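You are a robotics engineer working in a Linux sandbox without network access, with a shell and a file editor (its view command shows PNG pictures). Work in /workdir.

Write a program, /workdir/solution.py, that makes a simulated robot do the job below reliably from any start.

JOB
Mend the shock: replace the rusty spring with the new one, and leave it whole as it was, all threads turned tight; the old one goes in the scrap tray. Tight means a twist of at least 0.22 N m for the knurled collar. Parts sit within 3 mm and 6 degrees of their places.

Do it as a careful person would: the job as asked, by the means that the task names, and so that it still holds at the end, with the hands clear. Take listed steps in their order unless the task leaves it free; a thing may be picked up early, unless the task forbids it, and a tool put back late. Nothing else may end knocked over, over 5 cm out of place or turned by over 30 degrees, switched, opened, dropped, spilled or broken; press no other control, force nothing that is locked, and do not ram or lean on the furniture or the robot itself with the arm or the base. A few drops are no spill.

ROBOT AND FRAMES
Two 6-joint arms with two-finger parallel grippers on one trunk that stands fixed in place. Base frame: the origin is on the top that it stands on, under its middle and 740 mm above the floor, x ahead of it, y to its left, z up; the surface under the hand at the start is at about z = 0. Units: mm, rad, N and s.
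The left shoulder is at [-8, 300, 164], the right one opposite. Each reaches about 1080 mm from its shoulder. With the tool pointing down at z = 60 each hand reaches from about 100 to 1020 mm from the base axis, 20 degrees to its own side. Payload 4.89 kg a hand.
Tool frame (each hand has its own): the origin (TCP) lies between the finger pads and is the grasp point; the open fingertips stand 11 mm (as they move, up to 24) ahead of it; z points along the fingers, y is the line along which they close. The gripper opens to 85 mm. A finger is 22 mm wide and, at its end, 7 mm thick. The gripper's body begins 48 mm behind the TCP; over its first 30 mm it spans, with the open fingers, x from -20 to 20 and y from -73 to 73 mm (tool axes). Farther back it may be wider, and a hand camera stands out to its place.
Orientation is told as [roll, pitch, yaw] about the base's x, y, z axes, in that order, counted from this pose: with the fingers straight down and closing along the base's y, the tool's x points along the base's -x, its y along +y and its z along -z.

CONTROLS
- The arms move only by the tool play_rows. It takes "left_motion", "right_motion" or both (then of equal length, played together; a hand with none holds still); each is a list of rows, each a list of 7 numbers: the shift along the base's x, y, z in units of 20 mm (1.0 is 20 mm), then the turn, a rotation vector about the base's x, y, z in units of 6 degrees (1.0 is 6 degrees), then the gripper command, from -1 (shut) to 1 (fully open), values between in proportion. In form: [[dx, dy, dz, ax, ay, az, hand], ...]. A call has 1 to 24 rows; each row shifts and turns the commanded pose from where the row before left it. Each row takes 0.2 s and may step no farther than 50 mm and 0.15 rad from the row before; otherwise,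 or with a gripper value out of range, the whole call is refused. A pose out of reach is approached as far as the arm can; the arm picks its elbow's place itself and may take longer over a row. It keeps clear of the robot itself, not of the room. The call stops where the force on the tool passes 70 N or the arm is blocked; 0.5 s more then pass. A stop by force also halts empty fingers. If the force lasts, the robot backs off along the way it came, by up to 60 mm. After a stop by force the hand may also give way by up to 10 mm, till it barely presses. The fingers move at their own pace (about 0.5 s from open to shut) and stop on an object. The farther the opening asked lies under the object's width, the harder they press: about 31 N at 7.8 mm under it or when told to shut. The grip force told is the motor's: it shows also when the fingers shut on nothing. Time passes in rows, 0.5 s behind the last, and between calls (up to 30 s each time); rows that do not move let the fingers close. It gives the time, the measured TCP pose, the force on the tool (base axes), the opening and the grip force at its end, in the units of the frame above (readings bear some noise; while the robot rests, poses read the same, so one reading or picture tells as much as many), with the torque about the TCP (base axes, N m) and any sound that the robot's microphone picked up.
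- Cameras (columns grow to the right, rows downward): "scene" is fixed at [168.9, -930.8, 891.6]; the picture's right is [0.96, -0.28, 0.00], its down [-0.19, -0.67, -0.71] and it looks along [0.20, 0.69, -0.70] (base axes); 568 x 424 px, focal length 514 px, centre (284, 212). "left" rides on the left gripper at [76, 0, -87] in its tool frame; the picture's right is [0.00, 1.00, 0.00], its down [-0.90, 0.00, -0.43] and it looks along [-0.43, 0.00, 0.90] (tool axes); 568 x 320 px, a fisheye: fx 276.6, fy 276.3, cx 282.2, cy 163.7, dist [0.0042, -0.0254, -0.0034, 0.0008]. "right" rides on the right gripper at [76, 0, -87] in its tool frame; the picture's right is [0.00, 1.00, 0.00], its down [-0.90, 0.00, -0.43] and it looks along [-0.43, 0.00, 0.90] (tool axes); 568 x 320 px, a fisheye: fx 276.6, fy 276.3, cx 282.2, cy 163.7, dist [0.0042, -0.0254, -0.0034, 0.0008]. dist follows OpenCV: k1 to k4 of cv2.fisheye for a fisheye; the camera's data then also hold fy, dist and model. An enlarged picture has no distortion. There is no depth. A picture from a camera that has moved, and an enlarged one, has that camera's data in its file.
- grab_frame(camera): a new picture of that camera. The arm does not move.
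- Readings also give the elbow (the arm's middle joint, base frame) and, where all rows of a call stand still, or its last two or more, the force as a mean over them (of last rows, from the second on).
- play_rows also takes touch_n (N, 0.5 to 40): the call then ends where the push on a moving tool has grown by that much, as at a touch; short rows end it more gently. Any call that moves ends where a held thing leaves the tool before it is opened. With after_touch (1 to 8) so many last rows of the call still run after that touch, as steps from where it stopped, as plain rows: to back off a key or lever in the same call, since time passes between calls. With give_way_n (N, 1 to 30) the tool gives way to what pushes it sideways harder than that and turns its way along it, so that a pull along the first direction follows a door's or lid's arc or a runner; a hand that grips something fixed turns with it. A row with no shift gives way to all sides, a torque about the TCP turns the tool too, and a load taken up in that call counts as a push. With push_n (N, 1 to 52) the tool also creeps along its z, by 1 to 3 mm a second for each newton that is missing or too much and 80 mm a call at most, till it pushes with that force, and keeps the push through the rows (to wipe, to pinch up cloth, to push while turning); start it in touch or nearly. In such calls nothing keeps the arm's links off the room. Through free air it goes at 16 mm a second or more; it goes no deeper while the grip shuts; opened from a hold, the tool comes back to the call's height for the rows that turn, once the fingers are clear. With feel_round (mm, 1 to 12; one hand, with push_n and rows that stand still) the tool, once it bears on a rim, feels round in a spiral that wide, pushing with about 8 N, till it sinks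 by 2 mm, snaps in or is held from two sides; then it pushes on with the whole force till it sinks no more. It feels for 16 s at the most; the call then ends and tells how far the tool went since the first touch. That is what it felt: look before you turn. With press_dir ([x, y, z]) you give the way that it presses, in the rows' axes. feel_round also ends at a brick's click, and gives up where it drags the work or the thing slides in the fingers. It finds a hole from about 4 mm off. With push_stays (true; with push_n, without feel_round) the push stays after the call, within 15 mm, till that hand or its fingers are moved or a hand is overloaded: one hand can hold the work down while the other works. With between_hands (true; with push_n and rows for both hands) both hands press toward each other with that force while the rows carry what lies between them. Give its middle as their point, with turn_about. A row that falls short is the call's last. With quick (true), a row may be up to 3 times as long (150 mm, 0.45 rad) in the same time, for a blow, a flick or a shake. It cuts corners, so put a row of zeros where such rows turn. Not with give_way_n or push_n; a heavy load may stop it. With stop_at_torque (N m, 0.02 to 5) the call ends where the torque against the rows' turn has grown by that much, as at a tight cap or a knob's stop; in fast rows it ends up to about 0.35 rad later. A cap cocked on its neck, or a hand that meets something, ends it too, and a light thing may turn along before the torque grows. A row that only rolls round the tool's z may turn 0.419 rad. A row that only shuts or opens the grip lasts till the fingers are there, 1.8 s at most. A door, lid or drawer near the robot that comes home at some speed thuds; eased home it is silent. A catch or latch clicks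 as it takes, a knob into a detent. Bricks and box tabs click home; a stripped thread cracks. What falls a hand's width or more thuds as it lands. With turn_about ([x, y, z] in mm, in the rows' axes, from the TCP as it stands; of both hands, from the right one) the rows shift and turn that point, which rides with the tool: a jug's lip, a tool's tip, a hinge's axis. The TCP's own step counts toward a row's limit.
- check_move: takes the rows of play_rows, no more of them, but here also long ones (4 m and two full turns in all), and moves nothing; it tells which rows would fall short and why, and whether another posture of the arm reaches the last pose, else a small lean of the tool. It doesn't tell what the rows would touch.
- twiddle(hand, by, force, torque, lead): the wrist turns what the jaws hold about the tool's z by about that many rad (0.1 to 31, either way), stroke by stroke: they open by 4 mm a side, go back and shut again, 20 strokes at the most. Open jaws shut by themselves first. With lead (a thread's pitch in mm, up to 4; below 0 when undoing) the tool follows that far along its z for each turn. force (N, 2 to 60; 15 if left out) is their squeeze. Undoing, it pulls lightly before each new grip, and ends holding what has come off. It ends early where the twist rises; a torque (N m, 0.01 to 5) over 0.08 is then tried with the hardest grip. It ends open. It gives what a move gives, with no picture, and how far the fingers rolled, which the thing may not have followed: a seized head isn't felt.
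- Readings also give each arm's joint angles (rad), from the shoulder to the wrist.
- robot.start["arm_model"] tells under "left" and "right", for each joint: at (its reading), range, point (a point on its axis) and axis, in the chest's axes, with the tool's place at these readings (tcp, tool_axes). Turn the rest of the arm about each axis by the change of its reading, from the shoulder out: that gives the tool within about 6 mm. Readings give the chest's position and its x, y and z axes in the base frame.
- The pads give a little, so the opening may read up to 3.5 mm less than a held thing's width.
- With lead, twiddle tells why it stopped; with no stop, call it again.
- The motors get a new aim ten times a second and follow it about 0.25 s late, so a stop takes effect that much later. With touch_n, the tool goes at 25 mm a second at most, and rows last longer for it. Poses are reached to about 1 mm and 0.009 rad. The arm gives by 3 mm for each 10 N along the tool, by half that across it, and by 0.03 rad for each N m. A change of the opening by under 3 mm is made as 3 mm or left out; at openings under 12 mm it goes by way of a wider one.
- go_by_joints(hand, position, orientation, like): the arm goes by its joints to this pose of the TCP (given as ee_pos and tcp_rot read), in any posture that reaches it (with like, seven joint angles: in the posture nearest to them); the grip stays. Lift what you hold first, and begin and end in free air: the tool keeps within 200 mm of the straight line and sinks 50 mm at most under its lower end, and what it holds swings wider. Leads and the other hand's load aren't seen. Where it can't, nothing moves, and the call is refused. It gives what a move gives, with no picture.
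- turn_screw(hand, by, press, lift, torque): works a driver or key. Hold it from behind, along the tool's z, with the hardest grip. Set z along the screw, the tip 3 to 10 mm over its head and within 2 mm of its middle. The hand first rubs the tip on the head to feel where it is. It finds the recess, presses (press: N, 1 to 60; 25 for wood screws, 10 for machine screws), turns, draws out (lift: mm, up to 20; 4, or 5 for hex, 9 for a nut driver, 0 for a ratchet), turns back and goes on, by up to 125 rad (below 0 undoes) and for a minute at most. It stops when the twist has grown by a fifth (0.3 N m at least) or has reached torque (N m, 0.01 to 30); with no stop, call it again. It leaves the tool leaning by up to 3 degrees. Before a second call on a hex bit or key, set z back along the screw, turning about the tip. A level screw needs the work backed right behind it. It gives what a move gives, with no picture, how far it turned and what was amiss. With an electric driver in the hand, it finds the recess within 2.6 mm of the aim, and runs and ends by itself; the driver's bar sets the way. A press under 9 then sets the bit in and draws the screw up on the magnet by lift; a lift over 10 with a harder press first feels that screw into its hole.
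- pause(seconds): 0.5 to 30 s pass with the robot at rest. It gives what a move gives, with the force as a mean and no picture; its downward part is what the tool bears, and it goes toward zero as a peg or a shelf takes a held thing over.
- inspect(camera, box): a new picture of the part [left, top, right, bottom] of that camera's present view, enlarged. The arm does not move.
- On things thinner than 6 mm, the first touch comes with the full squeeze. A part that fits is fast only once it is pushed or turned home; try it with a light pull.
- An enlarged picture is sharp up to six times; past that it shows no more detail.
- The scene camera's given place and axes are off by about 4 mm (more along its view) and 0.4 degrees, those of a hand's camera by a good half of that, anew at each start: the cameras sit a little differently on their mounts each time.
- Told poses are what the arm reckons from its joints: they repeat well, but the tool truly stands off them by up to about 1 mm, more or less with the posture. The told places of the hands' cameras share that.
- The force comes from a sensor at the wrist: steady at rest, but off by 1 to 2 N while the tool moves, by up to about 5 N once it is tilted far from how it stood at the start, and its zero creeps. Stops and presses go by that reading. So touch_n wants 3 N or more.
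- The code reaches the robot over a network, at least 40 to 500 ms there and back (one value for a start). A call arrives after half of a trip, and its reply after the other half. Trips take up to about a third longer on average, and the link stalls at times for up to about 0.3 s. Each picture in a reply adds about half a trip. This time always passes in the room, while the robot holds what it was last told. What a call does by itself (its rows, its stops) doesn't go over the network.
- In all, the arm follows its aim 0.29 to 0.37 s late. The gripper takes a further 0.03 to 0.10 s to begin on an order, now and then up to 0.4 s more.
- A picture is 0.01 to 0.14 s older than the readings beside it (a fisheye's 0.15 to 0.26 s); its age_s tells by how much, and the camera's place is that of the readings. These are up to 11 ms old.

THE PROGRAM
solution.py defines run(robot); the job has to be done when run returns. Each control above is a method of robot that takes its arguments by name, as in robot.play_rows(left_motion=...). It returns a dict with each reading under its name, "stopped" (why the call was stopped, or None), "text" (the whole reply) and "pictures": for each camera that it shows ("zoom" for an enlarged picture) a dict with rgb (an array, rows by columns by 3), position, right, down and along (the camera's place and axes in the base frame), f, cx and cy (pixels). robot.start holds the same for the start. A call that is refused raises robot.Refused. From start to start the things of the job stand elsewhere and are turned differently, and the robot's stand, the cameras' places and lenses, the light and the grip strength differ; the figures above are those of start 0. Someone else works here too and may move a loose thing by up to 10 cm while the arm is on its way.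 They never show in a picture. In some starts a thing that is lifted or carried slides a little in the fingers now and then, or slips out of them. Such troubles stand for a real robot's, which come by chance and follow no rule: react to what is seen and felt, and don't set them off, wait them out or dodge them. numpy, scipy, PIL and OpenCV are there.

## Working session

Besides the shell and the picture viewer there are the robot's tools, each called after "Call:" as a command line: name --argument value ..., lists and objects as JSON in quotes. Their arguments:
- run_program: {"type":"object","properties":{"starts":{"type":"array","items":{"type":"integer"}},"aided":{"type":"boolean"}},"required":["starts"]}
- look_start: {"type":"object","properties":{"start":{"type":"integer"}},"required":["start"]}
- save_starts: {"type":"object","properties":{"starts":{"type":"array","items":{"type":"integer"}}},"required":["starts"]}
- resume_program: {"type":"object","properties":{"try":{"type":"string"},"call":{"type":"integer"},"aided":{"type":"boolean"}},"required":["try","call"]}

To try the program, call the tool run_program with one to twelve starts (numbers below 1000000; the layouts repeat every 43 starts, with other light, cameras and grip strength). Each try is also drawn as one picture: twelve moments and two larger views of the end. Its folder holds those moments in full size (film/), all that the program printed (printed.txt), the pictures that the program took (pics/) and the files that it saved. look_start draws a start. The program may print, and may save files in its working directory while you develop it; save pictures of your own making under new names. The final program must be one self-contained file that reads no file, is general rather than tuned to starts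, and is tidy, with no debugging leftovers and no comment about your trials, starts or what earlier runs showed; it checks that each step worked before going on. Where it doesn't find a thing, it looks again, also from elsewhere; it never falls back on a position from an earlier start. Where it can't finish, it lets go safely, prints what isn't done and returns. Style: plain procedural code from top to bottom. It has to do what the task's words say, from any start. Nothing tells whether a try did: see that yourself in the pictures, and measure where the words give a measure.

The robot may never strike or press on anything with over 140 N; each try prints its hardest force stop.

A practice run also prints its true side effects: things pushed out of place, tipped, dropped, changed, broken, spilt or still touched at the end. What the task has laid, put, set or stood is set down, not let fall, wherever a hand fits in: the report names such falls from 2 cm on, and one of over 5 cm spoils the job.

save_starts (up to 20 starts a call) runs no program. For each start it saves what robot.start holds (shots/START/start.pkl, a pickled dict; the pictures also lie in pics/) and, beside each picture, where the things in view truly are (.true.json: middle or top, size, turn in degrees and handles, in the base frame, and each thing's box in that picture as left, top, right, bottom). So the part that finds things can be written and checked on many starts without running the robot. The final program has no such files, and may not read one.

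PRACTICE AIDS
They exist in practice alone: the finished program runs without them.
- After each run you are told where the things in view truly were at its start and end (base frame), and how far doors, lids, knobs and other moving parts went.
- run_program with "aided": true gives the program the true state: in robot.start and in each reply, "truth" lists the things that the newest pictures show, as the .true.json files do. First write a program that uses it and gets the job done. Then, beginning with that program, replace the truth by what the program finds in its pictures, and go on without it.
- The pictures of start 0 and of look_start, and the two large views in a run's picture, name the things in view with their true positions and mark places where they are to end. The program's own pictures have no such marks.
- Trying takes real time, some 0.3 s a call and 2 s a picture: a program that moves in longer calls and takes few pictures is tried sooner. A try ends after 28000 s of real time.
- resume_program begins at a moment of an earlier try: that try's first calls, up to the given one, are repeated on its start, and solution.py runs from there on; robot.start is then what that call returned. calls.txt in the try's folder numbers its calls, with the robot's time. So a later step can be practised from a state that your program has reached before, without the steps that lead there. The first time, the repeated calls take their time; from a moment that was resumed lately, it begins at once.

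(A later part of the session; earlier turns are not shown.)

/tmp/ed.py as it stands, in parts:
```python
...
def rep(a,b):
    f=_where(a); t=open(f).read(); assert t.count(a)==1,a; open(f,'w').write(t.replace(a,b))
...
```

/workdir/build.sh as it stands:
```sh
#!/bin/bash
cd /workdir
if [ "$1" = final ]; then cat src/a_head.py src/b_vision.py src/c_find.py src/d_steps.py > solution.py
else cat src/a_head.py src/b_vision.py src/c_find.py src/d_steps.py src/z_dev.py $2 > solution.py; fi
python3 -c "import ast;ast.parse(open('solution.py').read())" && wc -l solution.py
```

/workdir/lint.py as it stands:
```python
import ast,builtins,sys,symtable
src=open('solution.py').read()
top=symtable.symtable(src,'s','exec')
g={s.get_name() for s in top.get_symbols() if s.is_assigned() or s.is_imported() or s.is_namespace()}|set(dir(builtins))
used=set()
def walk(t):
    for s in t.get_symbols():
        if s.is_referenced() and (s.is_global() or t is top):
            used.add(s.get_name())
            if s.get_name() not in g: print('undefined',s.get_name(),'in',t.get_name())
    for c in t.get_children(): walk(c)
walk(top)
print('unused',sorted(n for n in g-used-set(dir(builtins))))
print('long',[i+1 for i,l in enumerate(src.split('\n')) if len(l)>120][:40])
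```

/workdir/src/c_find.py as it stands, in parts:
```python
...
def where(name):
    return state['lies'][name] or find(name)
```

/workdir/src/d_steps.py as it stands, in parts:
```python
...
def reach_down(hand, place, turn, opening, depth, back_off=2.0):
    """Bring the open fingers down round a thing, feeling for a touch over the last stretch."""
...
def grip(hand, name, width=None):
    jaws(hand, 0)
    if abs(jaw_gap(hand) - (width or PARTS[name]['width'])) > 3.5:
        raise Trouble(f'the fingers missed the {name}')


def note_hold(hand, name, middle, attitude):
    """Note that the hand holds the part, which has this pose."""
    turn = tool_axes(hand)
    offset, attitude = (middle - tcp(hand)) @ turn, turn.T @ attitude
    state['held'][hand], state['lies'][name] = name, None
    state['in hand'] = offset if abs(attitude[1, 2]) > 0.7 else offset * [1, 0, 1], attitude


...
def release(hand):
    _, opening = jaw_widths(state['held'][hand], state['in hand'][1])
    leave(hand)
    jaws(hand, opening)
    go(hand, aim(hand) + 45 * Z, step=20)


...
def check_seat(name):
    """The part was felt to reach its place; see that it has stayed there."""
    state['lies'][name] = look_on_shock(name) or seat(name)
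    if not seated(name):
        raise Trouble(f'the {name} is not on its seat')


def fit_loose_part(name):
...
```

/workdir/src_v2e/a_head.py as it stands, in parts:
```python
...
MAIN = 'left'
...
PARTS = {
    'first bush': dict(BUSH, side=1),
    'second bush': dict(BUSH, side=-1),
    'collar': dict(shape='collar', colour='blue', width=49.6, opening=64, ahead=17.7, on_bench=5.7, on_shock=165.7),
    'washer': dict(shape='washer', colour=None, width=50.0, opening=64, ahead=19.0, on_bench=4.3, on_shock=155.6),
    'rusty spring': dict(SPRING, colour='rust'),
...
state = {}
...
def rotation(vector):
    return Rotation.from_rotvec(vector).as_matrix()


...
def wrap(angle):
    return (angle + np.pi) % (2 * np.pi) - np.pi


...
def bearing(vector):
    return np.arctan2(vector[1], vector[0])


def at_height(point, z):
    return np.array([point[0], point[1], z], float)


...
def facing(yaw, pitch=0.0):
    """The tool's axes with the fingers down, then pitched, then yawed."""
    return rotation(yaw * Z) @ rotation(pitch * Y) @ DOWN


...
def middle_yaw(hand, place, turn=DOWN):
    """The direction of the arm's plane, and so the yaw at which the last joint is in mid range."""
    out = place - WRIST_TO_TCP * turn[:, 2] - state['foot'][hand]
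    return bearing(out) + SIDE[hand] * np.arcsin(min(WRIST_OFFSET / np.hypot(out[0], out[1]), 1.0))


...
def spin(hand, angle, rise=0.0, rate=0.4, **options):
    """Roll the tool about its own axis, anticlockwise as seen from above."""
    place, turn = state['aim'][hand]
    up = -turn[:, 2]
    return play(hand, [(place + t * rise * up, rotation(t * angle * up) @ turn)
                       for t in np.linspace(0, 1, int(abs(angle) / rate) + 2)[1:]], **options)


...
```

```bash
cd /workdir && sed -n 420,900p src/d_steps.py
```

```text
    if not check_hold(MAIN):
        raise Trouble(f'the {name} is not seen in the fingers')
    if abs(resting_pitch(name)) > pitch or not slide[0] < state['in hand'][0][2] - PARTS[name]['ahead'] < slide[1]:
        raise Trouble(f'the {name} has shifted too far in the fingers')


def slide_on(name, yaw, height):
    """Lower the held ring or spring over the shock's body till its middle rests at this height; True if so."""
    above = at_height(state['shock'], 216 + PARTS[name]['on_bench'])
    bring(name, above, yaw, 0.15, (-7, 2 if name == 'new spring' else 7))
    settle(MAIN, *carrying_pose(above, yaw))
    end, free = aim(MAIN)[2] - above[2] + height, force(MAIN)
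    for _ in range(8):
        touched = aim(MAIN)[2] > end + 6 and go(MAIN, at_height(aim(MAIN), end + 5), step=3.0, touch_n=5)
        if not (touched or go(MAIN, at_height(aim(MAIN), end - 5), step=1.0, touch_n=4)):
            return False
        if tcp(MAIN)[2] < end + 2.5:
            return True
        go(MAIN, aim(MAIN) - 2 * Z, rest=2)
        go(MAIN, aim(MAIN) + 4 * Z + 0.8 * unit((force(MAIN) - free) * [1, 1, 0]))
    raise Trouble(f'the {name} catches on its way down')


def check_seat(name):
    """The part was felt to reach its place; see that it has stayed there."""
    state['lies'][name] = look_on_shock(name) or seat(name)
    if not seated(name):
        raise Trouble(f'the {name} is not on its seat')


def fit_loose_part(name):
    if seated(name) and name not in state['fallen']:
        return
    pick_up(name)
    yaw = spring_yaw(state['in hand'][1]) if name == 'new spring' else state['shock yaw']
    roll = np.clip(wrist_roll(MAIN, state['shock'], facing(yaw)), -2.9, 2.9)
    if not slide_on(name, middle_yaw(MAIN, state['shock']) + roll, PARTS[name]['on_shock']):
        raise Trouble(f'the {name} met no seat')
    release(MAIN)
    check_seat(name)


def screw_stroke(angle, sink, rate):
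    """Turn the collar down its thread. Gives the angle turned, and whether the twist rose."""
    before = wrist_roll(MAIN, *state['aim'][MAIN])
    stopped = spin(MAIN, -angle, -sink, rate, stop_at_torque=0.2)
    return before - wrist_roll(MAIN, *state['aim'][MAIN]), stopped


def screw_on_collar(name):
    home = PARTS[name]['on_shock']
    pick_up(name)
    if not slide_on(name, middle_yaw(MAIN, state['shock']) + 2.7, home + THREAD_ANGLE * THREAD_LEAD):
        make_safe()
        turn_over(name)
        raise Trouble('the collar met no thread, so it has been turned over')
    leave(MAIN)
    go(MAIN, aim(MAIN) - 1.2 * Z)
    turned, _ = screw_stroke(5.4, 5.4 * THREAD_LEAD, 0.3)
    if comes_away():
        note_hold(MAIN, name, *held_pose(MAIN))
        raise Trouble('the collar did not catch the thread')
    for _ in range(11):
        left = max(THREAD_ANGLE - turned, 0)
        wind_back(home + left * THREAD_LEAD + 0.3, 2.7)
        grip(MAIN, name)
        angle = min(5.4, left - 1.5) if left > 3.5 else 5.4
        more, stopped = screw_stroke(angle, min(angle, left) * THREAD_LEAD, 0.4 if left > 3.5 else 0.1)
        turned += more
        if stopped and turned > THREAD_ANGLE - 5:
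            break
    else:
        raise Trouble('the collar does not run down to the washer')
    for torque in (TIGHT_TORQUE, TIGHT_TORQUE, 0.8 * TIGHT_TORQUE):
        wind_back(home + 0.3, 1.0)
        reply = command('twiddle', hand=MAIN, by=2.0, force=30, torque=torque, lead=1.5)
        state['aim'][MAIN], state['opening'][MAIN] = (tcp(MAIN), tool_axes(MAIN)), jaw_gap(MAIN)
        if 'rose to the torque asked' in reply['text']:
            go(MAIN, at_height(state['shock'], LOW), facing(yaw_of(tool_axes(MAIN))), step=20)
            check_seat(name)
            return
    raise Trouble('the collar does not come tight')


def push_bush_in(name):
    if seated(name):
        return
    pick_up(name)
    home, out = seat(name)[0], bush_way(name)
    yaw = bearing(out * np.sign(state['in hand'][1][0, 2]))
    bring(name, home + 14 * out + 45 * Z, yaw, 0.25, (-8, 5))
    place, turn = carrying_pose(home, yaw)
    if (turn @ state['in hand'][1][:, 2]) @ out > -0.95 or not 1.5 < (place + 17 * turn[:, 2] - home) @ out < 14:
        raise Trouble(f'the {name} has shifted too far in the fingers')
    go(MAIN, place + 14 * out + 45 * Z, turn)
    go(MAIN, place + 14 * out, step=15)
    for aside, up in ((0, -0.5), (0, 0.9), (0, -1.9), (1.5, -0.5), (-1.5, -0.5), (0, -3.2), (0, 2.2)):
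        target = place + aside * np.cross(Z, out) + up * Z
        settle(MAIN, target + 9 * out, turn)
        go(MAIN, target - 4 * out, step=1.0, touch_n=11)
        if (tcp(MAIN) - target) @ out < 2.8:
            go(MAIN, aim(MAIN) - 3.5 * out, step=1.0)
            go(MAIN, aim(MAIN) + out * max((tcp(MAIN) - aim(MAIN)) @ out, 0))
            release(MAIN)
            check_seat(name)
            return
        go(MAIN, target + 9 * out, step=3)
    raise Trouble(f'the {name} does not go into the eye')


def squeeze_bushes_home(_):
    """Pinch both bushes end to end; their width together tells whether they are home."""
    for name in BUSHES:
        push_bush_in(name)
    place = state['shock'] + 14 * Z
    turn = min((facing(state['shock yaw'] + a) for a in (0, np.pi)), key=lambda t: abs(wrist_roll(MAIN, place, t)))
    reach_down(take_turn(MAIN), place, turn, 64, 22)
    jaws(MAIN, 0)
    if jaw_gap(MAIN) > BUSHES_WIDTH + 0.4:
        for side in (1, -1, 0):
            go(MAIN, place + 3 * side * bush_way(BUSHES[0]), step=1.5)
    width = jaw_gap(MAIN)
    jaws(MAIN, 64)
    popped = 'pop' in state['reply']['text']
    go(MAIN, at_height(place, LOW), step=20)
    if popped or abs(width - BUSHES_WIDTH) > 0.7:
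        for name in BUSHES:
            forget(name)
        raise Trouble(f'the bushes are not home: they measure {width:.1f} mm end to end')


def clear_hands(_):
    stand_by(take_turn(MAIN), 300)


# ---------------------------------------------------------------- the job

STEPS = [
    ('make room for the left arm', make_room, None),
    ('find the shock and the scrap tray', find_shock_and_tray, None),
    ('find the new spring', find, 'new spring'),
    ('pull out the first bush', remove, 'first bush'),
    ('pull out the second bush', remove, 'second bush'),
    ('take off the collar', remove, 'collar'),
    ('lift off the washer', remove, 'washer'),
    ('see how the rusty spring is turned', note_wire_end, 'rusty spring'),
    ('put the rusty spring in the scrap tray', scrap, 'rusty spring'),
    ('fit the new spring', fit_loose_part, 'new spring'),
    ('fit the washer', fit_loose_part, 'washer'),
    ('screw the collar tight', screw_on_collar, 'collar'),
    ('push in the first bush', push_bush_in, 'first bush'),
    ('push in the second bush', push_bush_in, 'second bush'),
    ('squeeze the bushes home', squeeze_bushes_home, None),
    ('see that the rusty spring is still in the tray', check_tray, 'rusty spring'),
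]


def begin(robot):
    start = robot.start
    chest, chest_axes = np.array(start['chest position']), np.array(start['chest axes'])
    state.update({'robot': robot, 'reply': start, 'aim': {}, 'opening': {}, 'held': {}, 'foot': {}, 'mount': {},
                  'lens': {}, 'lies': dict.fromkeys(PARTS), 'last seen': {}, 'at work': set(SIDE), 'wire end': 0.0,
                  'surveys': 0, 'sweeps': 0, 'fallen': set(), 'chosen': (MAIN, np.zeros(3), DOWN),
                  'open': np.full(BENCH.shape[:2], 500.0)})
    for hand in SIDE:
        state['aim'][hand] = (tcp(hand), tool_axes(hand))
        state['opening'][hand], state['held'][hand], state['mount'][hand] = 85, None, np.zeros(3)
        state['foot'][hand] = chest + np.array(start['arm_model'][hand]['point'][0]) @ chest_axes
        pic, turn = picture(hand, start['pictures'][hand]), tool_axes(hand)
        state['lens'][hand] = dict(pic, eye=(pic['eye'] - tcp(hand)) @ turn, axes=pic['axes'] @ turn)


def attempt(title, step, name):
    """Do a step. After a failure the hands let go safely, the part is looked for anew and the step begins again."""
    state['failed'] = []
    for _ in range(12):
        try:
            step(name)
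            return True
        except Trouble as trouble:
            print(f'Trying to {title}: {trouble}.')
            state['failed'].append(state['chosen'])
            if name:
                forget(name)
            make_safe()
    return False


def run(robot):
    begin(robot)
    for number, (title, step, name) in enumerate(STEPS):
        if not attempt(title, step, name):
            print('Not done: ' + '; '.join(entry[0] for entry in STEPS[number:]) + '.')
            break
    else:
        print('The shock is mended and the rusty spring is in the scrap tray.')
    attempt('take the hands clear', clear_hands, None)
```

```bash
cd /workdir && grep -n "def look_on_shock" -A42 src/c_find.py; grep -n "def seat" -A16 src/c_find.py; grep -n "def find(" -A40 src/c_find.py; cat src/z_dev.py
```

```text
485:def look_on_shock(name):
486-    """The pose of the part if it is on the shock, in its place or a little way out of it; else None."""
487-    hand, middle = take_turn(MAIN), seat(name)[0]
488-    yaw = bearing(-bush_way(name)) if name in BUSHES else state['shock yaw']
489-    for extra in (0.0, 0.6):
490-        state['opening'][hand] = 85
491-        roll = np.clip(wrist_roll(hand, middle, facing(yaw + extra)), -2.8, 2.8)
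492-        travel(hand, at_height(middle, LOW), facing(middle_yaw(hand, middle) + roll))
493-        pic = close_view(hand, at_height(middle, max(middle[2], 155)), 28 if name in BUSHES else 52)
494-        pic['shock'] = state['shock'], rotation(state['shock yaw'] * Z)
495-        place, turn, share = fit_on_shock(pic, name)
496-        if share > 0.5 and looks_like(pic, name, place, turn):
497-            return place, turn
498-    return None
499-
500-
501-def look_for_perched(name):
502-    """The pose of a spring that has caught on the shock's top, seen from well above it; else None."""
503-    hand = take_turn(MAIN)
504-    for roll in (0.0, 1.5):
505-        state['opening'][hand] = 85
506-        travel(hand, at_height(state['shock'], HIGH), facing(middle_yaw(hand, state['shock']) + roll))
507-        pic = close_view(hand, state['shock'], 80)
508-        pic['shock'] = state['shock'], rotation(state['shock yaw'] * Z)
509-        place, turn, share = fit_leaning(pic, name, state['shock'], 1.3)
510-        if share > 0.5:
511-            return (place, turn) if on_shock(place) and place[2] > 130 else None
512-    return None
513-
514-
515-def likenesses(pic, name, middle):
516-    """Places around the middle at which this picture shows something like the part, each with how like it is."""
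517-    shape, offsets = PARTS[name]['shape'], lattice(X, Y, 86, 2.0)
518-    usual, unusual = (edge_scores(pic, shape, poses, offsets, 2.0).max(0) for poses in stances(name, middle))
519-    places, scores = middle + offsets, np.maximum(usual, 0.9 * unusual)
520-    scores *= np.where(state['open'][bench_cell(places)] > 0, 1.0, 0.6)
521-    if shape == 'bush':
522-        scores *= sample(balanced(pic), project(pic, places + 12 * Z), 1.0)[:, 1] < 0.33
523-    fits = [fit_resting(pic, name, place, 7) for place in peaks(scores, places, 0.2, 4, 20)]
524-    found = [(place, share - 0.2 * (not right_way_up(name, turn))) for place, turn, share in fits if share > 0.5]
525-    if shape == 'bush':
526-        scores = specks(pic)
527-        found += [(place, scores[bench_cell(place)] + 0.1) for place in peaks(scores, BENCH, 0.3, 3, 20)]
301:def seat(name):
302-    """The pose of the part when it is in its place on the shock."""
303-    if name in BUSHES:
304-        return state['shock'] + BUSH_OFFSET * bush_way(name), on_side(-bush_way(name))
305-    return at_height(state['shock'], PARTS[name]['on_shock']), np.eye(3)
306-
307-
308-def find_tray():
309-    """Look at the tray from above, following it if it has been moved."""
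310-    hand = take_turn(MAIN)
311-    for _ in range(4):
312-        travel(hand, at_height(state['tray'][0], HIGH), facing(middle_yaw(hand, state['tray'][0])))
313-        tray = tray_in([wide_view(hand)])
314-        if tray is None:
315-            survey()
316-            tray = tray_in(state['views']) or state['tray']
317-        elif apart(tray[0], state['tray'][0]) < 25:
578:def find(name):
579-    """Measure where the part is now."""
580-    forget(name)
581-    for pose in sightings(name):
582-        if pose is not None:
583-            state['lies'][name] = pose
584-            return pose
585-    raise Trouble(f'the {name} was not found')
586-
587-
588-def where(name):
589-    return state['lies'][name] or find(name)


# ======================= development logging (not part of the final program)
import sys, pickle, time, traceback, builtins, copy
_LOG = open('log.txt', 'w')
def _log(*a):
    _LOG.write(' '.join(str(x) for x in a) + '\n'); _LOG.flush()
def print(*a):
    _log('PRINT', *a); builtins.print(*a)
def _r(v, n=1): return np.round(np.asarray(v, float), n).tolist()
_N = [0]; _TRUTH = [None]
class _Proxy:
    def __init__(s, robot): s._r = robot; s.start = robot.start; s.Refused = robot.Refused
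    def __getattr__(s, name):
        f = getattr(s._r, name)
        def g(**kw):
            r = f(**kw); _N[0] += 1
            if r.get('truth') and r.get('pictures'): _TRUTH[0] = r['truth']
            if name in ('inspect', 'grab_frame'):
                _log('  #%d' % _N[0], name, kw.get('camera'))
            else:
                h = kw.get('hand') or ('left' if 'left_motion' in kw else 'right')
                ex = ' | '.join(l for l in r['text'].split('\n') if not l.startswith(('t:', 'left_', 'right_', 'chest', 'right joints', 'left joints', 'stops so far')))
                ex = ex.replace('the force on the tool changed by as much as was asked; the commanded pose now lies on the row\'s line, as far along as the tool got', 'TOUCH')
                _log('  #%d' % _N[0], r['t'], h[0], r[h + '_ee_pos'], r[h + '_tcp_rot'], 'F', r[h + '_wrist_force'], 'Tz', r[h + '_wrist_torque'][2], 'w', r[h + '_grip_width'], r[h + '_finger_force'], ex[:300])
            return r
        return g
def _true(name):
    key = {'collar': 'knurled collar', 'washer': 'nylon washer', 'first bush': 'eye bush', 'second bush': 'eye bush', 'shock': 'knurled collar'}.get(name, name)
    return [(t['centre'], t['yaw'], t['tilt']) for t in (_TRUTH[0] or []) if t['name'] == key]
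def _pose(p, t): return '%s ax %s ph %d' % (_r(p), _r(t[:, 2], 3), np.degrees(bearing(t[:, 0])))
def _wrap(name, after):
    f = globals()[name]
    def g(*a, **k):
        t0 = time.process_time(); out = f(*a, **k)
        if name == 'fit_resting' and sys._getframe(1).f_code.co_name != 'look_for': return out
        try: _log('*', name, after(out, *a, **k), 'cpu %.1f' % (time.process_time() - t0))
        except Exception: _log('*', name, 'logfail', traceback.format_exc())
        return out
    globals()[name] = g
_SH = []
_refine = refine
def refine(*a, **k):
    out = _refine(*a, **k); _SH.append(round(out[2], 2))
    if sys._getframe(1).f_code.co_name == 'take_from_bench': _log('* precheck', _r(out[0] - a[2]), _sh())
    return out
def _sh():
    s = list(_SH)[-8:]; _SH.clear(); return s
_wrap('fit_shock', lambda o, *a: '%s %.2f %s' % (_pose(o[0], o[1]), o[2], _sh()))
_wrap('measure_shock', lambda o, *a: '%s shock %s yaw %.3f mount %s true %s' % (o, _r(state.get('shock', [0]), 2), state.get('shock yaw', 9), _r(state['mount'][MAIN], 2), _true('shock')))
_wrap('fit_resting', lambda o, pic, name, *a: sys._getframe(2).f_code.co_name + ' ' + '%s %s %.2f %s true %s' % (name, _pose(o[0], o[1]), o[2], _sh(), _true(name)))
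_wrap('look_on_shock', lambda o, name, *a: '%s %s %s true %s' % (name, o and _pose(*o), _sh(), _true(name)))
_wrap('look_for_perched', lambda o, name, *a: '%s %s %s true %s' % (name, o and _pose(*o), _sh(), _true(name)))
_wrap('check_hold', lambda o, h: '%s inhand %s world %s %s true %s' % (state['held'][h], _pose(*state['in hand']), _r(tcp(h) + tool_axes(h) @ state['in hand'][0]), _sh(), _true(state['held'][h])))
_wrap('tray_in', lambda o, v: '%s true %s' % (o is not None and _r(o[0]), _true('scrap tray')))
_wrap('shock_guesses', lambda o: _r(o))
_wrap('colour_guesses', lambda o, n: '%s %s' % (n, _r(o)))
_wrap('clearest', lambda o, hands, n, opts, opening, target=None: '%s %s %s yaw %d pitch %.2f crowd %.0f from %s' % (n, o[0], _r(o[1]), np.degrees(yaw_of(o[2])), np.arcsin(o[2][2, 0]), crowding(o[0], n, o[1], o[2], opening, target), sys._getframe(2).f_code.co_name))
_wrap('likenesses', lambda o, pic, n, p: '%s patch %s -> %s true %s' % (n, _r(p), [(_r(f[0], 0), round(float(f[1]), 2)) for f in o], _true(n)))
def _dump_maps(o):
    pickle.dump({k: state[k] for k in ('bare', 'open', 'shock', 'tray', 'foot')}, open('maps.pkl', 'wb')); return ''
_wrap('map_bench', _dump_maps)
_close_view = close_view
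def close_view(hand, target, half):
    pic = _close_view(hand, target, half)
    f = sys._getframe(1)
    loc = {k: v for k, v in f.f_locals.items() if isinstance(v, (str, int, float, np.ndarray))}
    rec = dict(caller=f.f_code.co_name, locals=loc, hand=hand, tcp=tcp(hand), axes=tool_axes(hand), truth=_TRUTH[0], gap=jaw_gap(hand),
               pic=dict(pic, rgb=cv2.imencode('.png', pic['rgb'].astype(np.uint8))[1]),
               state={k: copy.deepcopy(state.get(k)) for k in ('shock', 'shock yaw', 'wire end', 'in hand', 'held', 'lies', 'tray', 'foot', 'mount')})
    pickle.dump(rec, open('view_%04d.pkl' % _N[0], 'wb'))
    return pic
_go = go
def go(hand, place, turn=None, **k):
    if apart(aim(hand), place) > 30 and min(aim(hand)[2], place[2]) < 250: _log('!!! LOW MOVE', _r(aim(hand)), _r(place), ''.join(traceback.format_stack(limit=4)))
    return _go(hand, place, turn, **k)
_attempt = attempt
def attempt(title, step, arguments):
    _log('STEP', title, 'call', _N[0], 't', state['reply']['t'])
    if DEV_SAVE:
        pickle.dump({k: v for k, v in state.items() if k not in ('robot', 'views', 'reply')}, open('state_%d.pkl' % _N[0], 'wb'))
    return _attempt(title, step, arguments)
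_run = run
DEV_SAVE = False
def run(robot):
    try: _run(_Proxy(robot))
    except Exception:
        _log(traceback.format_exc()); raise
```

```bash
cd /workdir && ls runs/059_start371 runs/059_start361; cat runs/059_start371/printed.txt; cat runs/059_start361/printed.txt; cat lg.sh; grep -n "def refine" -A48 src/b_vision.py
```

```text
runs/059_start361:
calls.txt
film
film.png
pics
printed.txt
solution.py

runs/059_start371:
calls.txt
film
film.png
pics
printed.txt
solution.py
Trying to screw the collar tight: the collar slipped out of the fingers.
Trying to screw the collar tight: the collar slipped out of the fingers.
The shock is mended and the rusty spring is in the scrap tray.
The shock is mended and the rusty spring is in the scrap tray.
#!/bin/bash
# lg.sh RUNDIR [from-pattern] [to-pattern] [width]: compact log
grep -v '^  #' $1/log.txt | sed -n "/${2:-STEP}/,\$p" | sed "1!{/${3:-NEVER}/q}" | grep -v 'clearest.*look_for' | sed 's/np.float64//g; s/(the readings are from.*//; s/\[0\.[0-9]*, [0-9., ]*\] true/true/; s/ cpu [0-9.]*$//; s/\.0\([],)]\)/\1/g; s/first bush/b1/g; s/second bush/b2/g; s/fit_resting look_for/fit/; s/, /,/g' | cut -c1-${4:-160}
160:def refine(pic, shape, place, turn, shifts, spins, reach=3.0):
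161-    """Pull a pose onto the picture's edges. Gives the pose and the share of the outline that is found."""
162-    if 'slopes' not in pic:
163-        pic['slopes'] = gradients(pic['rgb'], 1.2)
164-    scale = pic['f'][0] / np.linalg.norm(place - pic['eye'])
165-    share = 0.0
166-    for span in (reach, reach, reach * 0.6, 1.3, 1.0, 0.8, 0.7):
167-        points, uv, normals = outline(pic, shape, place, turn)
168-        seen = in_frame(pic, uv)
169-        if seen.sum() < max(20, 0.4 * len(seen)):
170-            return place, turn, 0.0
171-        points, uv, normals = points[seen], uv[seen], normals[seen]
172-        width = max(span * scale, 2.0)
173-        steps = np.arange(-np.ceil(width), np.ceil(width) + 0.1, 0.5)
174-        across = uv[:, None] + normals[:, None] * steps[:, None]
175-        gx, gy = (sample(g, across) for g in pic['slopes'])
176-        strength = edge_strength(gx, gy, normals[:, 0, None, None], normals[:, 1, None, None])
177-        peak = (strength[:, 1:-1] >= strength[:, :-2]) & (strength[:, 1:-1] > strength[:, 2:])
178-        merit = peak * np.sqrt(strength[:, 1:-1]) * np.exp(-(steps[1:-1] / width) ** 2)
179-        best = merit.argmax(1) + 1
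180-        found = strength[np.arange(len(best)), best] * (merit.max(1) > 0)
181-        miss, trust = steps[best], found ** 2 / (found ** 2 + 1.2 ** 2)
182-        moves = [np.tile(s, (len(points), 1)) for s in shifts] + [np.cross(s, points - place) / 25 for s in spins]
183-        slope = np.stack([((project(pic, points + 0.1 * m) - uv) * normals).sum(1) / 0.1 for m in moves], 1)
184-        change = np.zeros(len(moves))
185-        for _ in range(4):
186-            weight = trust / (1 + ((miss - slope @ change) / (0.45 * width)) ** 2)
187-            change = np.linalg.solve(slope.T * weight @ slope + scale ** 2 * 0.2 * np.eye(len(moves)),
188-                                     slope.T * weight @ miss)
189-        share = float(np.mean(trust * (np.abs(miss - slope @ change) < max(0.5 * scale, 1.2))))
190-        place = place + change[:len(shifts)] @ np.array(shifts)
191-        if len(spins):
192-            turn = rotation(change[len(shifts):] @ np.array(spins) / 25) @ turn
193-    return place, turn, share
194-
195-
196-def edge_scores(pic, shape, poses, offsets, step):
197-    """For each pose and offset, how much of the outline lies on edges of the picture."""
198-    shrink = min(1.0, 1.5 * np.linalg.norm(poses[0][0] - pic['eye']) / (step * pic['f'][0]))
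199-    gx, gy = gradients(cv2.resize(pic['rgb'], None, fx=shrink, fy=shrink, interpolation=cv2.INTER_AREA), 0.6)
200-    maps = np.array([edge_strength(gx, gy, np.cos(a), np.sin(a)) for a in np.arange(12) * np.pi / 12], np.float32)
201-    maps = np.pad(maps / (maps + 4), ((0, 0), (1, 1), (1, 1)))
202-    scores = []
203-    for place, turn in poses:
204-        points, _, normals = outline(pic, shape, place, turn)
205-        bins = np.round(np.arctan2(normals[:, 1], normals[:, 0]) * 12 / np.pi).astype(int) % 12
206-        every = max(1, len(points) // 90)
207-        uv = np.round((project(pic, points[::every] + offsets[:, None]) + 0.5) * shrink + 0.5).astype(int)
208-        rows, columns = uv[..., 1].clip(0, maps.shape[1] - 1), uv[..., 0].clip(0, maps.shape[2] - 1)
```

```bash
cd /workdir && cp -r src src_v4.bak && cat /tmp/ed.py && grep -n "seat(name)" src/*.py | grep -v "^src/x_" | grep -v "seat(name)\[0\]" | grep -v check_seat; grep -n "def fit_on_shock" -A32 src/c_find.py
```

```text
def sub(f,a,b):
    f='/workdir/src/'+f
    s=open(f).read(); assert s.count(a)==1,(f,a,s.count(a)); open(f,'w').write(s.replace(a,b))
def between(f,a,b,new):
    f='/workdir/src/'+f
    s=open(f).read(); i=s.index(a); j=s.index(b,i+1); open(f,'w').write(s[:i]+new+s[j:])
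import glob
def _where(s):
    r=[f for f in sorted(glob.glob('/workdir/src/[a-d]_*.py')) if s in open(f).read()]
    assert len(r)==1,(s,r); return r[0]
def rep(a,b):
    f=_where(a); t=open(f).read(); assert t.count(a)==1,a; open(f,'w').write(t.replace(a,b))
def span(a,b,new):
    f=_where(a); t=open(f).read(); i=t.index(a); j=t.index(b,i); open(f,'w').write(t[:i]+new+t[j:])
src/c_find.py:301:def seat(name):
src/c_find.py:470:    shape, (middle, attitude) = PARTS[name]['shape'], seat(name)
src/d_steps.py:256:    middle, attitude = seat(name)
src/d_steps.py:445:    state['lies'][name] = look_on_shock(name) or seat(name)
468:def fit_on_shock(pic, name):
469-    """The best pose of the part on the shock: in line with its seat or, for a ring, cocked on the shoulder."""
470-    shape, (middle, attitude) = PARTS[name]['shape'], seat(name)
471-    poses = [(middle, rotation(phase * Z) @ attitude) for phase in all_round(12 if shape == 'spring' else 1)]
472-    way, reach, shifts = (bush_way(name), 8, [X, Y]) if name in BUSHES else (Z, 36, [X, Y, Z])
473-    fits = [refine(pic, shape, *pose, shifts, [])
474-            for pose in search(pic, shape, poses, np.arange(-2, reach)[:, None] * way, 1.5)[:3]]
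475-    if shape == 'spring':
476-        return fit_wire_end(pic, best_fit(fits)[0])
477-    if name in RINGS and best_fit(fits)[2] < 0.62:
478-        poses = [(at_height(middle, z), rotation(tilt * level(yaw))) for z in (160, 167, 174, 181, 188)
479-                 for tilt, count in ((0.2, 6), (0.42, 10), (0.65, 12)) for yaw in all_round(count)]
480-        fits += [refine(pic, shape, *pose, [X, Y, Z], [X, Y])
481-                 for pose in search(pic, shape, poses, lattice(X, Y, 8, 2.0), 2.0)[:6]]
482-    return best_fit(fits)
483-
484-
485-def look_on_shock(name):
486-    """The pose of the part if it is on the shock, in its place or a little way out of it; else None."""
487-    hand, middle = take_turn(MAIN), seat(name)[0]
488-    yaw = bearing(-bush_way(name)) if name in BUSHES else state['shock yaw']
489-    for extra in (0.0, 0.6):
490-        state['opening'][hand] = 85
491-        roll = np.clip(wrist_roll(hand, middle, facing(yaw + extra)), -2.8, 2.8)
492-        travel(hand, at_height(middle, LOW), facing(middle_yaw(hand, middle) + roll))
493-        pic = close_view(hand, at_height(middle, max(middle[2], 155)), 28 if name in BUSHES else 52)
494-        pic['shock'] = state['shock'], rotation(state['shock yaw'] * Z)
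495-        place, turn, share = fit_on_shock(pic, name)
496-        if share > 0.5 and looks_like(pic, name, place, turn):
497-            return place, turn
498-    return None
499-
500-
```

```bash
cd /workdir && cat > /tmp/e1.py <<'EOF'
exec(open('/tmp/ed.py').read())
rep("""    return at_height(state['shock'], PARTS[name]['on_shock']), np.eye(3)
""", """    return at_height(state['shock'], PARTS[name]['on_shock']), rotation(state['wire end'] * Z)
""")
rep("""def screw_stroke(angle, sink, rate):""", '''def fit_spring(name):
    """Fit the spring, then turn it on its seat until its wire ends where the old one's did."""
    fit_loose_part(name)
    part = PARTS[name]
    place = at_height(state['shock'], part['on_shock'] + part['ahead'])
    for _ in range(3):
        miss = wrap(state['wire end'] - bearing(where(name)[1][:, 0]))
        if abs(miss) < 0.05:
            break
        reach_down(MAIN, place, facing(middle_yaw(MAIN, place) - miss / 2), part['opening'], 16)
        grip(MAIN, name)
        note_hold(MAIN, name, *where(name))
        spin(MAIN, miss, rate=0.1)
        release(MAIN)
        check_seat(name)


def screw_stroke(angle, sink, rate):''')
rep("('fit the new spring', fit_loose_part, 'new spring')", "('fit the new spring', fit_spring, 'new spring')")
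EOF
python3 /tmp/e1.py && grep -n "def fit_wire_end" -A22 src/c_find.py && sed -i 's/ph %d. % (_r(p), _r(t\[:, 2\], 3), np.degrees/ph %.1f'"'"' % (_r(p), _r(t[:, 2], 3), np.degrees/' src/z_dev.py && grep -n "^def _pose" src/z_dev.py && ./build.sh
```

```text
(no output)
```

```bash
cd /workdir && diff -r src src_v4.bak; grep -n "def fit_wire_end" -A22 src/b_vision.py; sed -i 's/ph %d'"'"' % (_r(p)/ph %.1f'"'"' % (_r(p)/' src/z_dev.py; grep -n "^def _pose" src/z_dev.py; ./build.sh
```

```text
diff -r src/c_find.py src_v4.bak/c_find.py
305c305
<     return at_height(state['shock'], PARTS[name]['on_shock']), rotation(state['wire end'] * Z)
---
>     return at_height(state['shock'], PARTS[name]['on_shock']), np.eye(3)
diff -r src/d_steps.py src_v4.bak/d_steps.py
462,478d461
< def fit_spring(name):
<     """Fit the spring, then turn it on its seat until its wire ends where the old one's did."""
<     fit_loose_part(name)
<     part = PARTS[name]
<     place = at_height(state['shock'], part['on_shock'] + part['ahead'])
<     for _ in range(3):
<         miss = wrap(state['wire end'] - bearing(where(name)[1][:, 0]))
<         if abs(miss) < 0.05:
<             break
<         reach_down(MAIN, place, facing(middle_yaw(MAIN, place) - miss / 2), part['opening'], 16)
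<         grip(MAIN, name)
<         note_hold(MAIN, name, *where(name))
<         spin(MAIN, miss, rate=0.1)
<         release(MAIN)
<         check_seat(name)
< 
< 
584c567
<     ('fit the new spring', fit_spring, 'new spring'),
---
>     ('fit the new spring', fit_loose_part, 'new spring'),
238:def fit_wire_end(pic, place):
239-    """Refine an upright spring's pose. Its outline hardly tells how it is turned; the step at its wire's end does."""
240-    fit = best_fit(refine(pic, 'spring', place, rotation(a * Z), [X, Y, Z], [Z], 2.0) for a in all_round(8))
241-    ways = np.array([level(a) for a in np.radians(np.arange(-2, 362))])
242-    ring = fit[0] + SPRING_LENGTH / 2 * Z + (COIL_RADIUS + np.linspace(-2.6, 2.6, 9))[:, None, None] * ways
243-    strip = np.log(sample(pic['rgb'], project(pic, ring))[..., 0] + 12)
244-    clear = cv2.erode(in_sight(pic, ring.reshape(-1, 3)).reshape(9, -1).astype(np.uint8), np.ones((5, 21)))
245-    step = np.abs(np.median((strip[:, :-4] + strip[:, 1:-3] - strip[:, 3:-1] - strip[:, 4:]) * clear[:, 2:-2], axis=0))
246-    ends = [(fit, 0.0)] + [(refine(pic, 'spring', fit[0], rotation(bearing(way) * Z), [X, Y, Z], []),
247-                            step[(ways[2:-2] @ way).argmax()]) for way in peaks(step, ways[2:-2], 0, 4, 0.3)]
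248-    return max(ends, key=lambda end: end[0][2] + 0.4 * min(end[1], 0.5))[0]
31:def _pose(p, t): return '%s ax %s ph %.1f' % (_r(p), _r(t[:, 2], 3), np.degrees(bearing(t[:, 0])))
1849 solution.py
```

Call:
run_program --starts '[371,361,364,346]' --aided true

```text
start 371: the program ran to its end; ended at 707 s after 400 calls; force stops 0; side effects: none; picture: runs/060_start371/film.png
truly, at the start (base frame, mm): new spring middle [197.0, -306.0, 48.0], turned 166.0 degrees; nylon washer middle [200.0, -100.0, 155.0], turned -90.0 degrees; knurled collar middle [200.0, -100.0, 166.0], turned -90.0 degrees; eye bush middle [200.0, -89.0, 195.0], turned 90.0 degrees; eye bush middle [200.0, -111.0, 195.0], turned 90.0 degrees; rusty spring middle [200.0, -100.0, 104.0], turned -90.0 degrees; shock scrap top [280.0, 180.0, 4.0], turned -90.0 degrees; leaflet middle [507.0, -251.0, 133.0], turned -80.0 degrees
truly, at the end (base frame, mm): new spring middle [200.0, -101.0, 104.0], turned -92.0 degrees; nylon washer middle [200.0, -99.0, 155.0], turned -44.0 degrees; knurled collar middle [200.0, -100.0, 166.0], turned 178.0 degrees; eye bush middle [200.0, -89.0, 195.0], turned 180.0 degrees; eye bush middle [200.0, -111.0, 195.0], turned 180.0 degrees; rusty spring middle [281.0, 182.0, 52.0], turned -101.0 degrees; shock scrap top [280.0, 180.0, 4.0], turned -90.0 degrees
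The shock is mended and the rusty spring is in the scrap tray.

start 361: the program ran to its end; ended at 657 s after 388 calls; force stops 0; side effects: none; picture: runs/060_start361/film.png
truly, at the start (base frame, mm): new spring middle [493.0, -125.0, 48.0], turned -158.0 degrees; nylon washer middle [350.0, -50.0, 155.0], turned -90.0 degrees; knurled collar middle [350.0, -50.0, 166.0], turned -90.0 degrees; eye bush middle [350.0, -39.0, 195.0], turned 90.0 degrees; eye bush middle [350.0, -61.0, 195.0], turned 90.0 degrees; rusty spring middle [350.0, -50.0, 104.0], turned -90.0 degrees; shock scrap top [430.0, 230.0, 4.0], turned -90.0 degrees; leaflet middle [692.0, -211.0, 133.0], turned -93.0 degrees; scrap tray middle [430.0, 230.0, 18.0], turned -90.0 degrees
truly, at the end (base frame, mm): new spring middle [350.0, -49.0, 104.0], turned -88.0 degrees; nylon washer middle [350.0, -50.0, 155.0], turned -90.0 degrees; knurled collar middle [350.0, -50.0, 166.0], turned -171.0 degrees; eye bush middle [350.0, -39.0, 195.0], turned 180.0 degrees; eye bush middle [350.0, -61.0, 195.0], turned 180.0 degrees; rusty spring middle [433.0, 229.0, 52.0], turned -105.0 degrees; shock scrap top [430.0, 230.0, 4.0], turned -90.0 degrees
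The shock is mended and the rusty spring is in the scrap tray.

start 364: the program ran to its end; ended at 672 s after 386 calls; force stops 0; side effects: none; picture: runs/060_start364/film.png
truly, at the start (base frame, mm): new spring middle [429.0, -183.0, 48.0], turned 162.0 degrees; nylon washer middle [350.0, -50.0, 155.0], turned -90.0 degrees; knurled collar middle [350.0, -50.0, 166.0], turned -90.0 degrees; eye bush middle [350.0, -39.0, 195.0], turned 90.0 degrees; eye bush middle [350.0, -61.0, 195.0], turned 90.0 degrees; rusty spring middle [350.0, -50.0, 104.0], turned -90.0 degrees; shock scrap top [430.0, 230.0, 4.0], turned -90.0 degrees; leaflet middle [648.0, -205.0, 133.0], turned -74.0 degrees
truly, at the end (base frame, mm): new spring middle [350.0, -50.0, 104.0], turned -91.0 degrees; nylon washer middle [350.0, -50.0, 155.0], turned -90.0 degrees; knurled collar middle [350.0, -50.0, 166.0], turned -107.0 degrees; eye bush middle [350.0, -39.0, 195.0], turned 180.0 degrees; eye bush middle [350.0, -61.0, 195.0], turned 0.0 degrees; rusty spring middle [432.0, 230.0, 52.0], turned -105.0 degrees
The shock is mended and the rusty spring is in the scrap tray.

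start 346: the program ran to its end; ended at 621 s after 373 calls; force stops 0; side effects: none; picture: runs/060_start346/film.png
truly, at the start (base frame, mm): new spring middle [371.0, -132.0, 48.0], turned 127.0 degrees; nylon washer middle [350.0, 50.0, 155.0], turned -90.0 degrees; knurled collar middle [350.0, 50.0, 166.0], turned -90.0 degrees; eye bush middle [350.0, 61.0, 195.0], turned 90.0 degrees; eye bush middle [350.0, 39.0, 195.0], turned 90.0 degrees; rusty spring middle [350.0, 50.0, 104.0], turned -90.0 degrees; shock scrap top [430.0, 330.0, 4.0], turned -90.0 degrees; scrap tray middle [430.0, 330.0, 18.0], turned -90.0 degrees
truly, at the end (base frame, mm): new spring middle [350.0, 50.0, 104.0], turned -90.0 degrees; nylon washer middle [350.0, 50.0, 155.0], turned -90.0 degrees; knurled collar middle [350.0, 50.0, 166.0], turned -145.0 degrees; eye bush middle [350.0, 61.0, 195.0], turned 180.0 degrees; eye bush middle [350.0, 39.0, 195.0], turned 0.0 degrees; rusty spring middle [432.0, 332.0, 52.0], turned -90.0 degrees; shock scrap top [430.0, 330.0, 4.0], turned -90.0 degrees
The shock is mended and the rusty spring is in the scrap tray.
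```

```bash
cd /workdir && for s in 371 361 364 346; do echo == $s; grep -E "look_on_shock (rusty|new) spring" runs/060_start$s/log.txt | sed 's/\[0\.[0-9]*, [0-9., ]*\] true/true/' | cut -c1-170; done; sed -n '/STEP fit the new spring/,/STEP fit the washer/p' runs/060_start371/log.txt | tail -32 | cut -c1-200
```

```text
== 371
* look_on_shock rusty spring [200.3, -100.4, 104.0] ax [0.0, 0.0, 1.0] ph 89.0 true [([200.0, -100.0, 104.0], -90.0, 0)] cpu 1.0
* look_on_shock new spring [199.9, -99.3, 106.2] ax [0.0, 0.0, 1.0] ph 86.0 true [([200.0, -99.0, 104.0], -95.0, 0)] cpu 1.0
* look_on_shock new spring [200.5, -100.1, 104.7] ax [0.0, 0.0, 1.0] ph 89.0 true [([200.0, -101.0, 104.0], -92.0, 0)] cpu 1.0
== 361
* look_on_shock rusty spring [349.9, -50.1, 105.0] ax [0.0, 0.0, 1.0] ph 91.0 true [([350.0, -50.0, 104.0], -90.0, 0)] cpu 0.9
* look_on_shock new spring [350.0, -50.3, 105.0] ax [0.0, 0.0, 1.0] ph 87.0 true [([350.0, -50.0, 104.0], -92.0, 0)] cpu 1.0
* look_on_shock new spring [349.1, -48.8, 105.4] ax [0.0, 0.0, 1.0] ph 92.0 true [([350.0, -49.0, 104.0], -88.0, 0)] cpu 1.0
== 364
* look_on_shock rusty spring [350.0, -50.1, 104.9] ax [0.0, 0.0, 1.0] ph 90.0 true [([350.0, -50.0, 104.0], -90.0, 0)] cpu 0.9
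* look_on_shock new spring [350.3, -49.8, 104.6] ax [0.0, 0.0, 1.0] ph 89.0 true [([350.0, -50.0, 104.0], -91.0, 0)] cpu 1.0
== 346
* look_on_shock rusty spring [350.3, 50.7, 105.4] ax [0.0, 0.0, 1.0] ph 90.0 true [([350.0, 50.0, 104.0], -90.0, 0)] cpu 0.9
* look_on_shock new spring [350.6, 51.2, 105.4] ax [0.0, 0.0, 1.0] ph 90.0 true [([350.0, 50.0, 104.0], -90.0, 0)] cpu 1.0
  #196 350.9 l [200.0, -98.8, 345.0] [0.0, -0.003, 0.178] F [0.4, 0.9, -2.2] Tz 0.01 w 47.6 23.1 
  #197 351.9 l [199.9, -98.9, 322.0] [0.004, -0.002, 0.177] F [-0.1, 0.3, -1.6] Tz -0.01 w 47.6 22.6 
  #198 inspect left
* check_hold new spring inhand [-1.1, 0.0, 57.8] ax [0.012, -0.004, -1.0] ph 101.0 world [201.1, -98.5, 264.2] [0.9] true [([200.0, -98.0, 264.0], -94.0, 1)] cpu 0.1
  #199 353.2 l [199.9, -98.9, 321.3] [0.002, 0.011, 0.176] F [0.1, 0.7, -1.4] Tz 0.01 w 47.6 22.6 
  #200 358.7 l [199.9, -99.1, 249.3] [0.002, 0.011, 0.176] F [0.4, 0.6, -1.7] Tz 0.01 w 47.6 22.9 
  #201 364.3 l [199.5, -99.6, 177.7] [0.002, 0.011, 0.176] F [0.6, 0.0, -1.6] Tz 0.01 w 47.6 22.7 
  #202 365.9 l [199.8, -99.4, 165.2] [0.002, 0.011, 0.176] F [0.7, 0.7, -2.1] Tz 0.0 w 47.6 23.0 
  #203 367.9 l [199.7, -99.1, 161.8] [0.002, 0.011, 0.176] F [0.6, 0.0, -1.5] Tz 0.01 w 47.6 23.1 stopped in row 7 (left hand): TOUCH
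  #204 369.1 l [199.6, -99.2, 161.8] [0.002, 0.011, 0.176] F [0.1, 0.0, 0.3] Tz 0.0 w 68.0 0.1 
  #205 370.5 l [199.6, -99.1, 207.5] [0.002, 0.011, 0.176] F [-0.4, 1.4, -0.5] Tz -0.01 w 68.0 0.1 
  #206 371.8 l [199.5, -99.1, 255.2] [-0.002, 0.009, 0.176] F [1.0, 1.2, -0.3] Tz -0.02 w 85.2 0.0 
  #207 372.9 l [200.1, -98.2, 254.9] [0.0, -0.002, -0.007] F [0.5, 0.1, 0.2] Tz -0.01 w 85.2 0.0 
  #208 inspect left
* look_on_shock new spring [199.9, -99.3, 106.2] ax [0.0, 0.0, 1.0] ph 86.0 [0.83, 0.83, 0.73, 0.79, 0.87, 0.78, 0.81, 0.81] true [([200.0, -99.0, 104.0], -95.0, 0)] cpu 1.0
  #209 375.4 l [200.1, -98.2, 254.7] [-0.002, -0.002, -1.077] F [-0.7, 0.4, 0.1] Tz -0.01 w 85.2 0.1 
  #210 376.4 l [200.1, -98.3, 254.7] [0.0, 0.0, -1.077] F [-0.7, 0.3, -0.1] Tz -0.01 w 85.2 0.0 
  #211 377.8 l [200.1, -98.7, 202.5] [0.0, 0.0, -1.077] F [0.2, 0.6, 0.4] Tz 0.0 w 85.2 0.1 
  #212 379.0 l [200.1, -98.7, 202.5] [0.0, 0.0, -1.077] F [0.1, 0.6, 0.6] Tz 0.01 w 68.0 0.0 
  #213 380.0 l [200.2, -98.7, 177.8] [0.0, 0.0, -1.077] F [0.3, 0.6, 0.5] Tz 0.0 w 68.0 0.1 
  #214 382.4 l [199.9, -98.6, 161.7] [0.0, 0.0, -1.077] F [-0.2, 0.1, 0.9] Tz 0.01 w 68.0 0.0 
  #215 383.4 l [199.9, -98.6, 161.7] [0.0, 0.0, -1.077] F [-0.2, 0.3, 0.9] Tz 0.01 w 68.0 0.0 
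  #216 385.2 l [200.1, -99.1, 162.6] [0.0, -0.002, -1.077] F [-0.7, 0.6, 3.4] Tz 0.02 w 48.0 22.8 
  #217 386.2 l [200.4, -99.4, 162.6] [0.003, -0.004, -1.03] F [0.4, -0.5, 3.3] Tz -0.04 w 48.0 22.6 
  #218 387.4 l [200.3, -99.4, 161.4] [0.0, 0.003, -1.029] F [0.1, 0.2, 0.3] Tz 0.01 w 68.4 0.0 
  #219 388.8 l [199.7, -99.3, 207.1] [0.0, 0.0, -1.03] F [0.3, -0.5, -0.3] Tz 0.0 w 68.4 0.0 
  #220 390.0 l [200.2, -98.1, 255.2] [0.0, -0.002, -1.03] F [-0.5, 0.3, 0.2] Tz -0.01 w 85.2 0.1 
  #221 391.4 l [200.0, -98.8, 255.3] [0.0, -0.001, -0.005] F [-0.2, 0.6, 0.2] Tz -0.01 w 85.2 0.1 
  #222 392.6 l [200.0, -98.9, 255.4] [0.0, -0.002, -0.007] F [-0.2, 0.4, 0.0] Tz -0.01 w 85.2 0.0 
  #223 inspect left
* look_on_shock new spring [200.5, -100.1, 104.7] ax [0.0, 0.0, 1.0] ph 89.0 [0.83, 0.79, 0.77, 0.68, 0.88, 0.72, 0.84, 0.8] true [([200.0, -101.0, 104.0], -92.0, 0)] cpu 1.0
STEP fit the washer call 223 t 392.6
```

```bash
cd /workdir && ./build.sh final && python3 lint.py && cp solution.py final_v5.py.bak && md5sum solution.py && grep -nE "open\(|pickle|truth|_log|start[0-9]" solution.py
```

```text
1761 solution.py
unused ['run']
long []
00ba567ce26871c2a4eb08d388577140  solution.py
```

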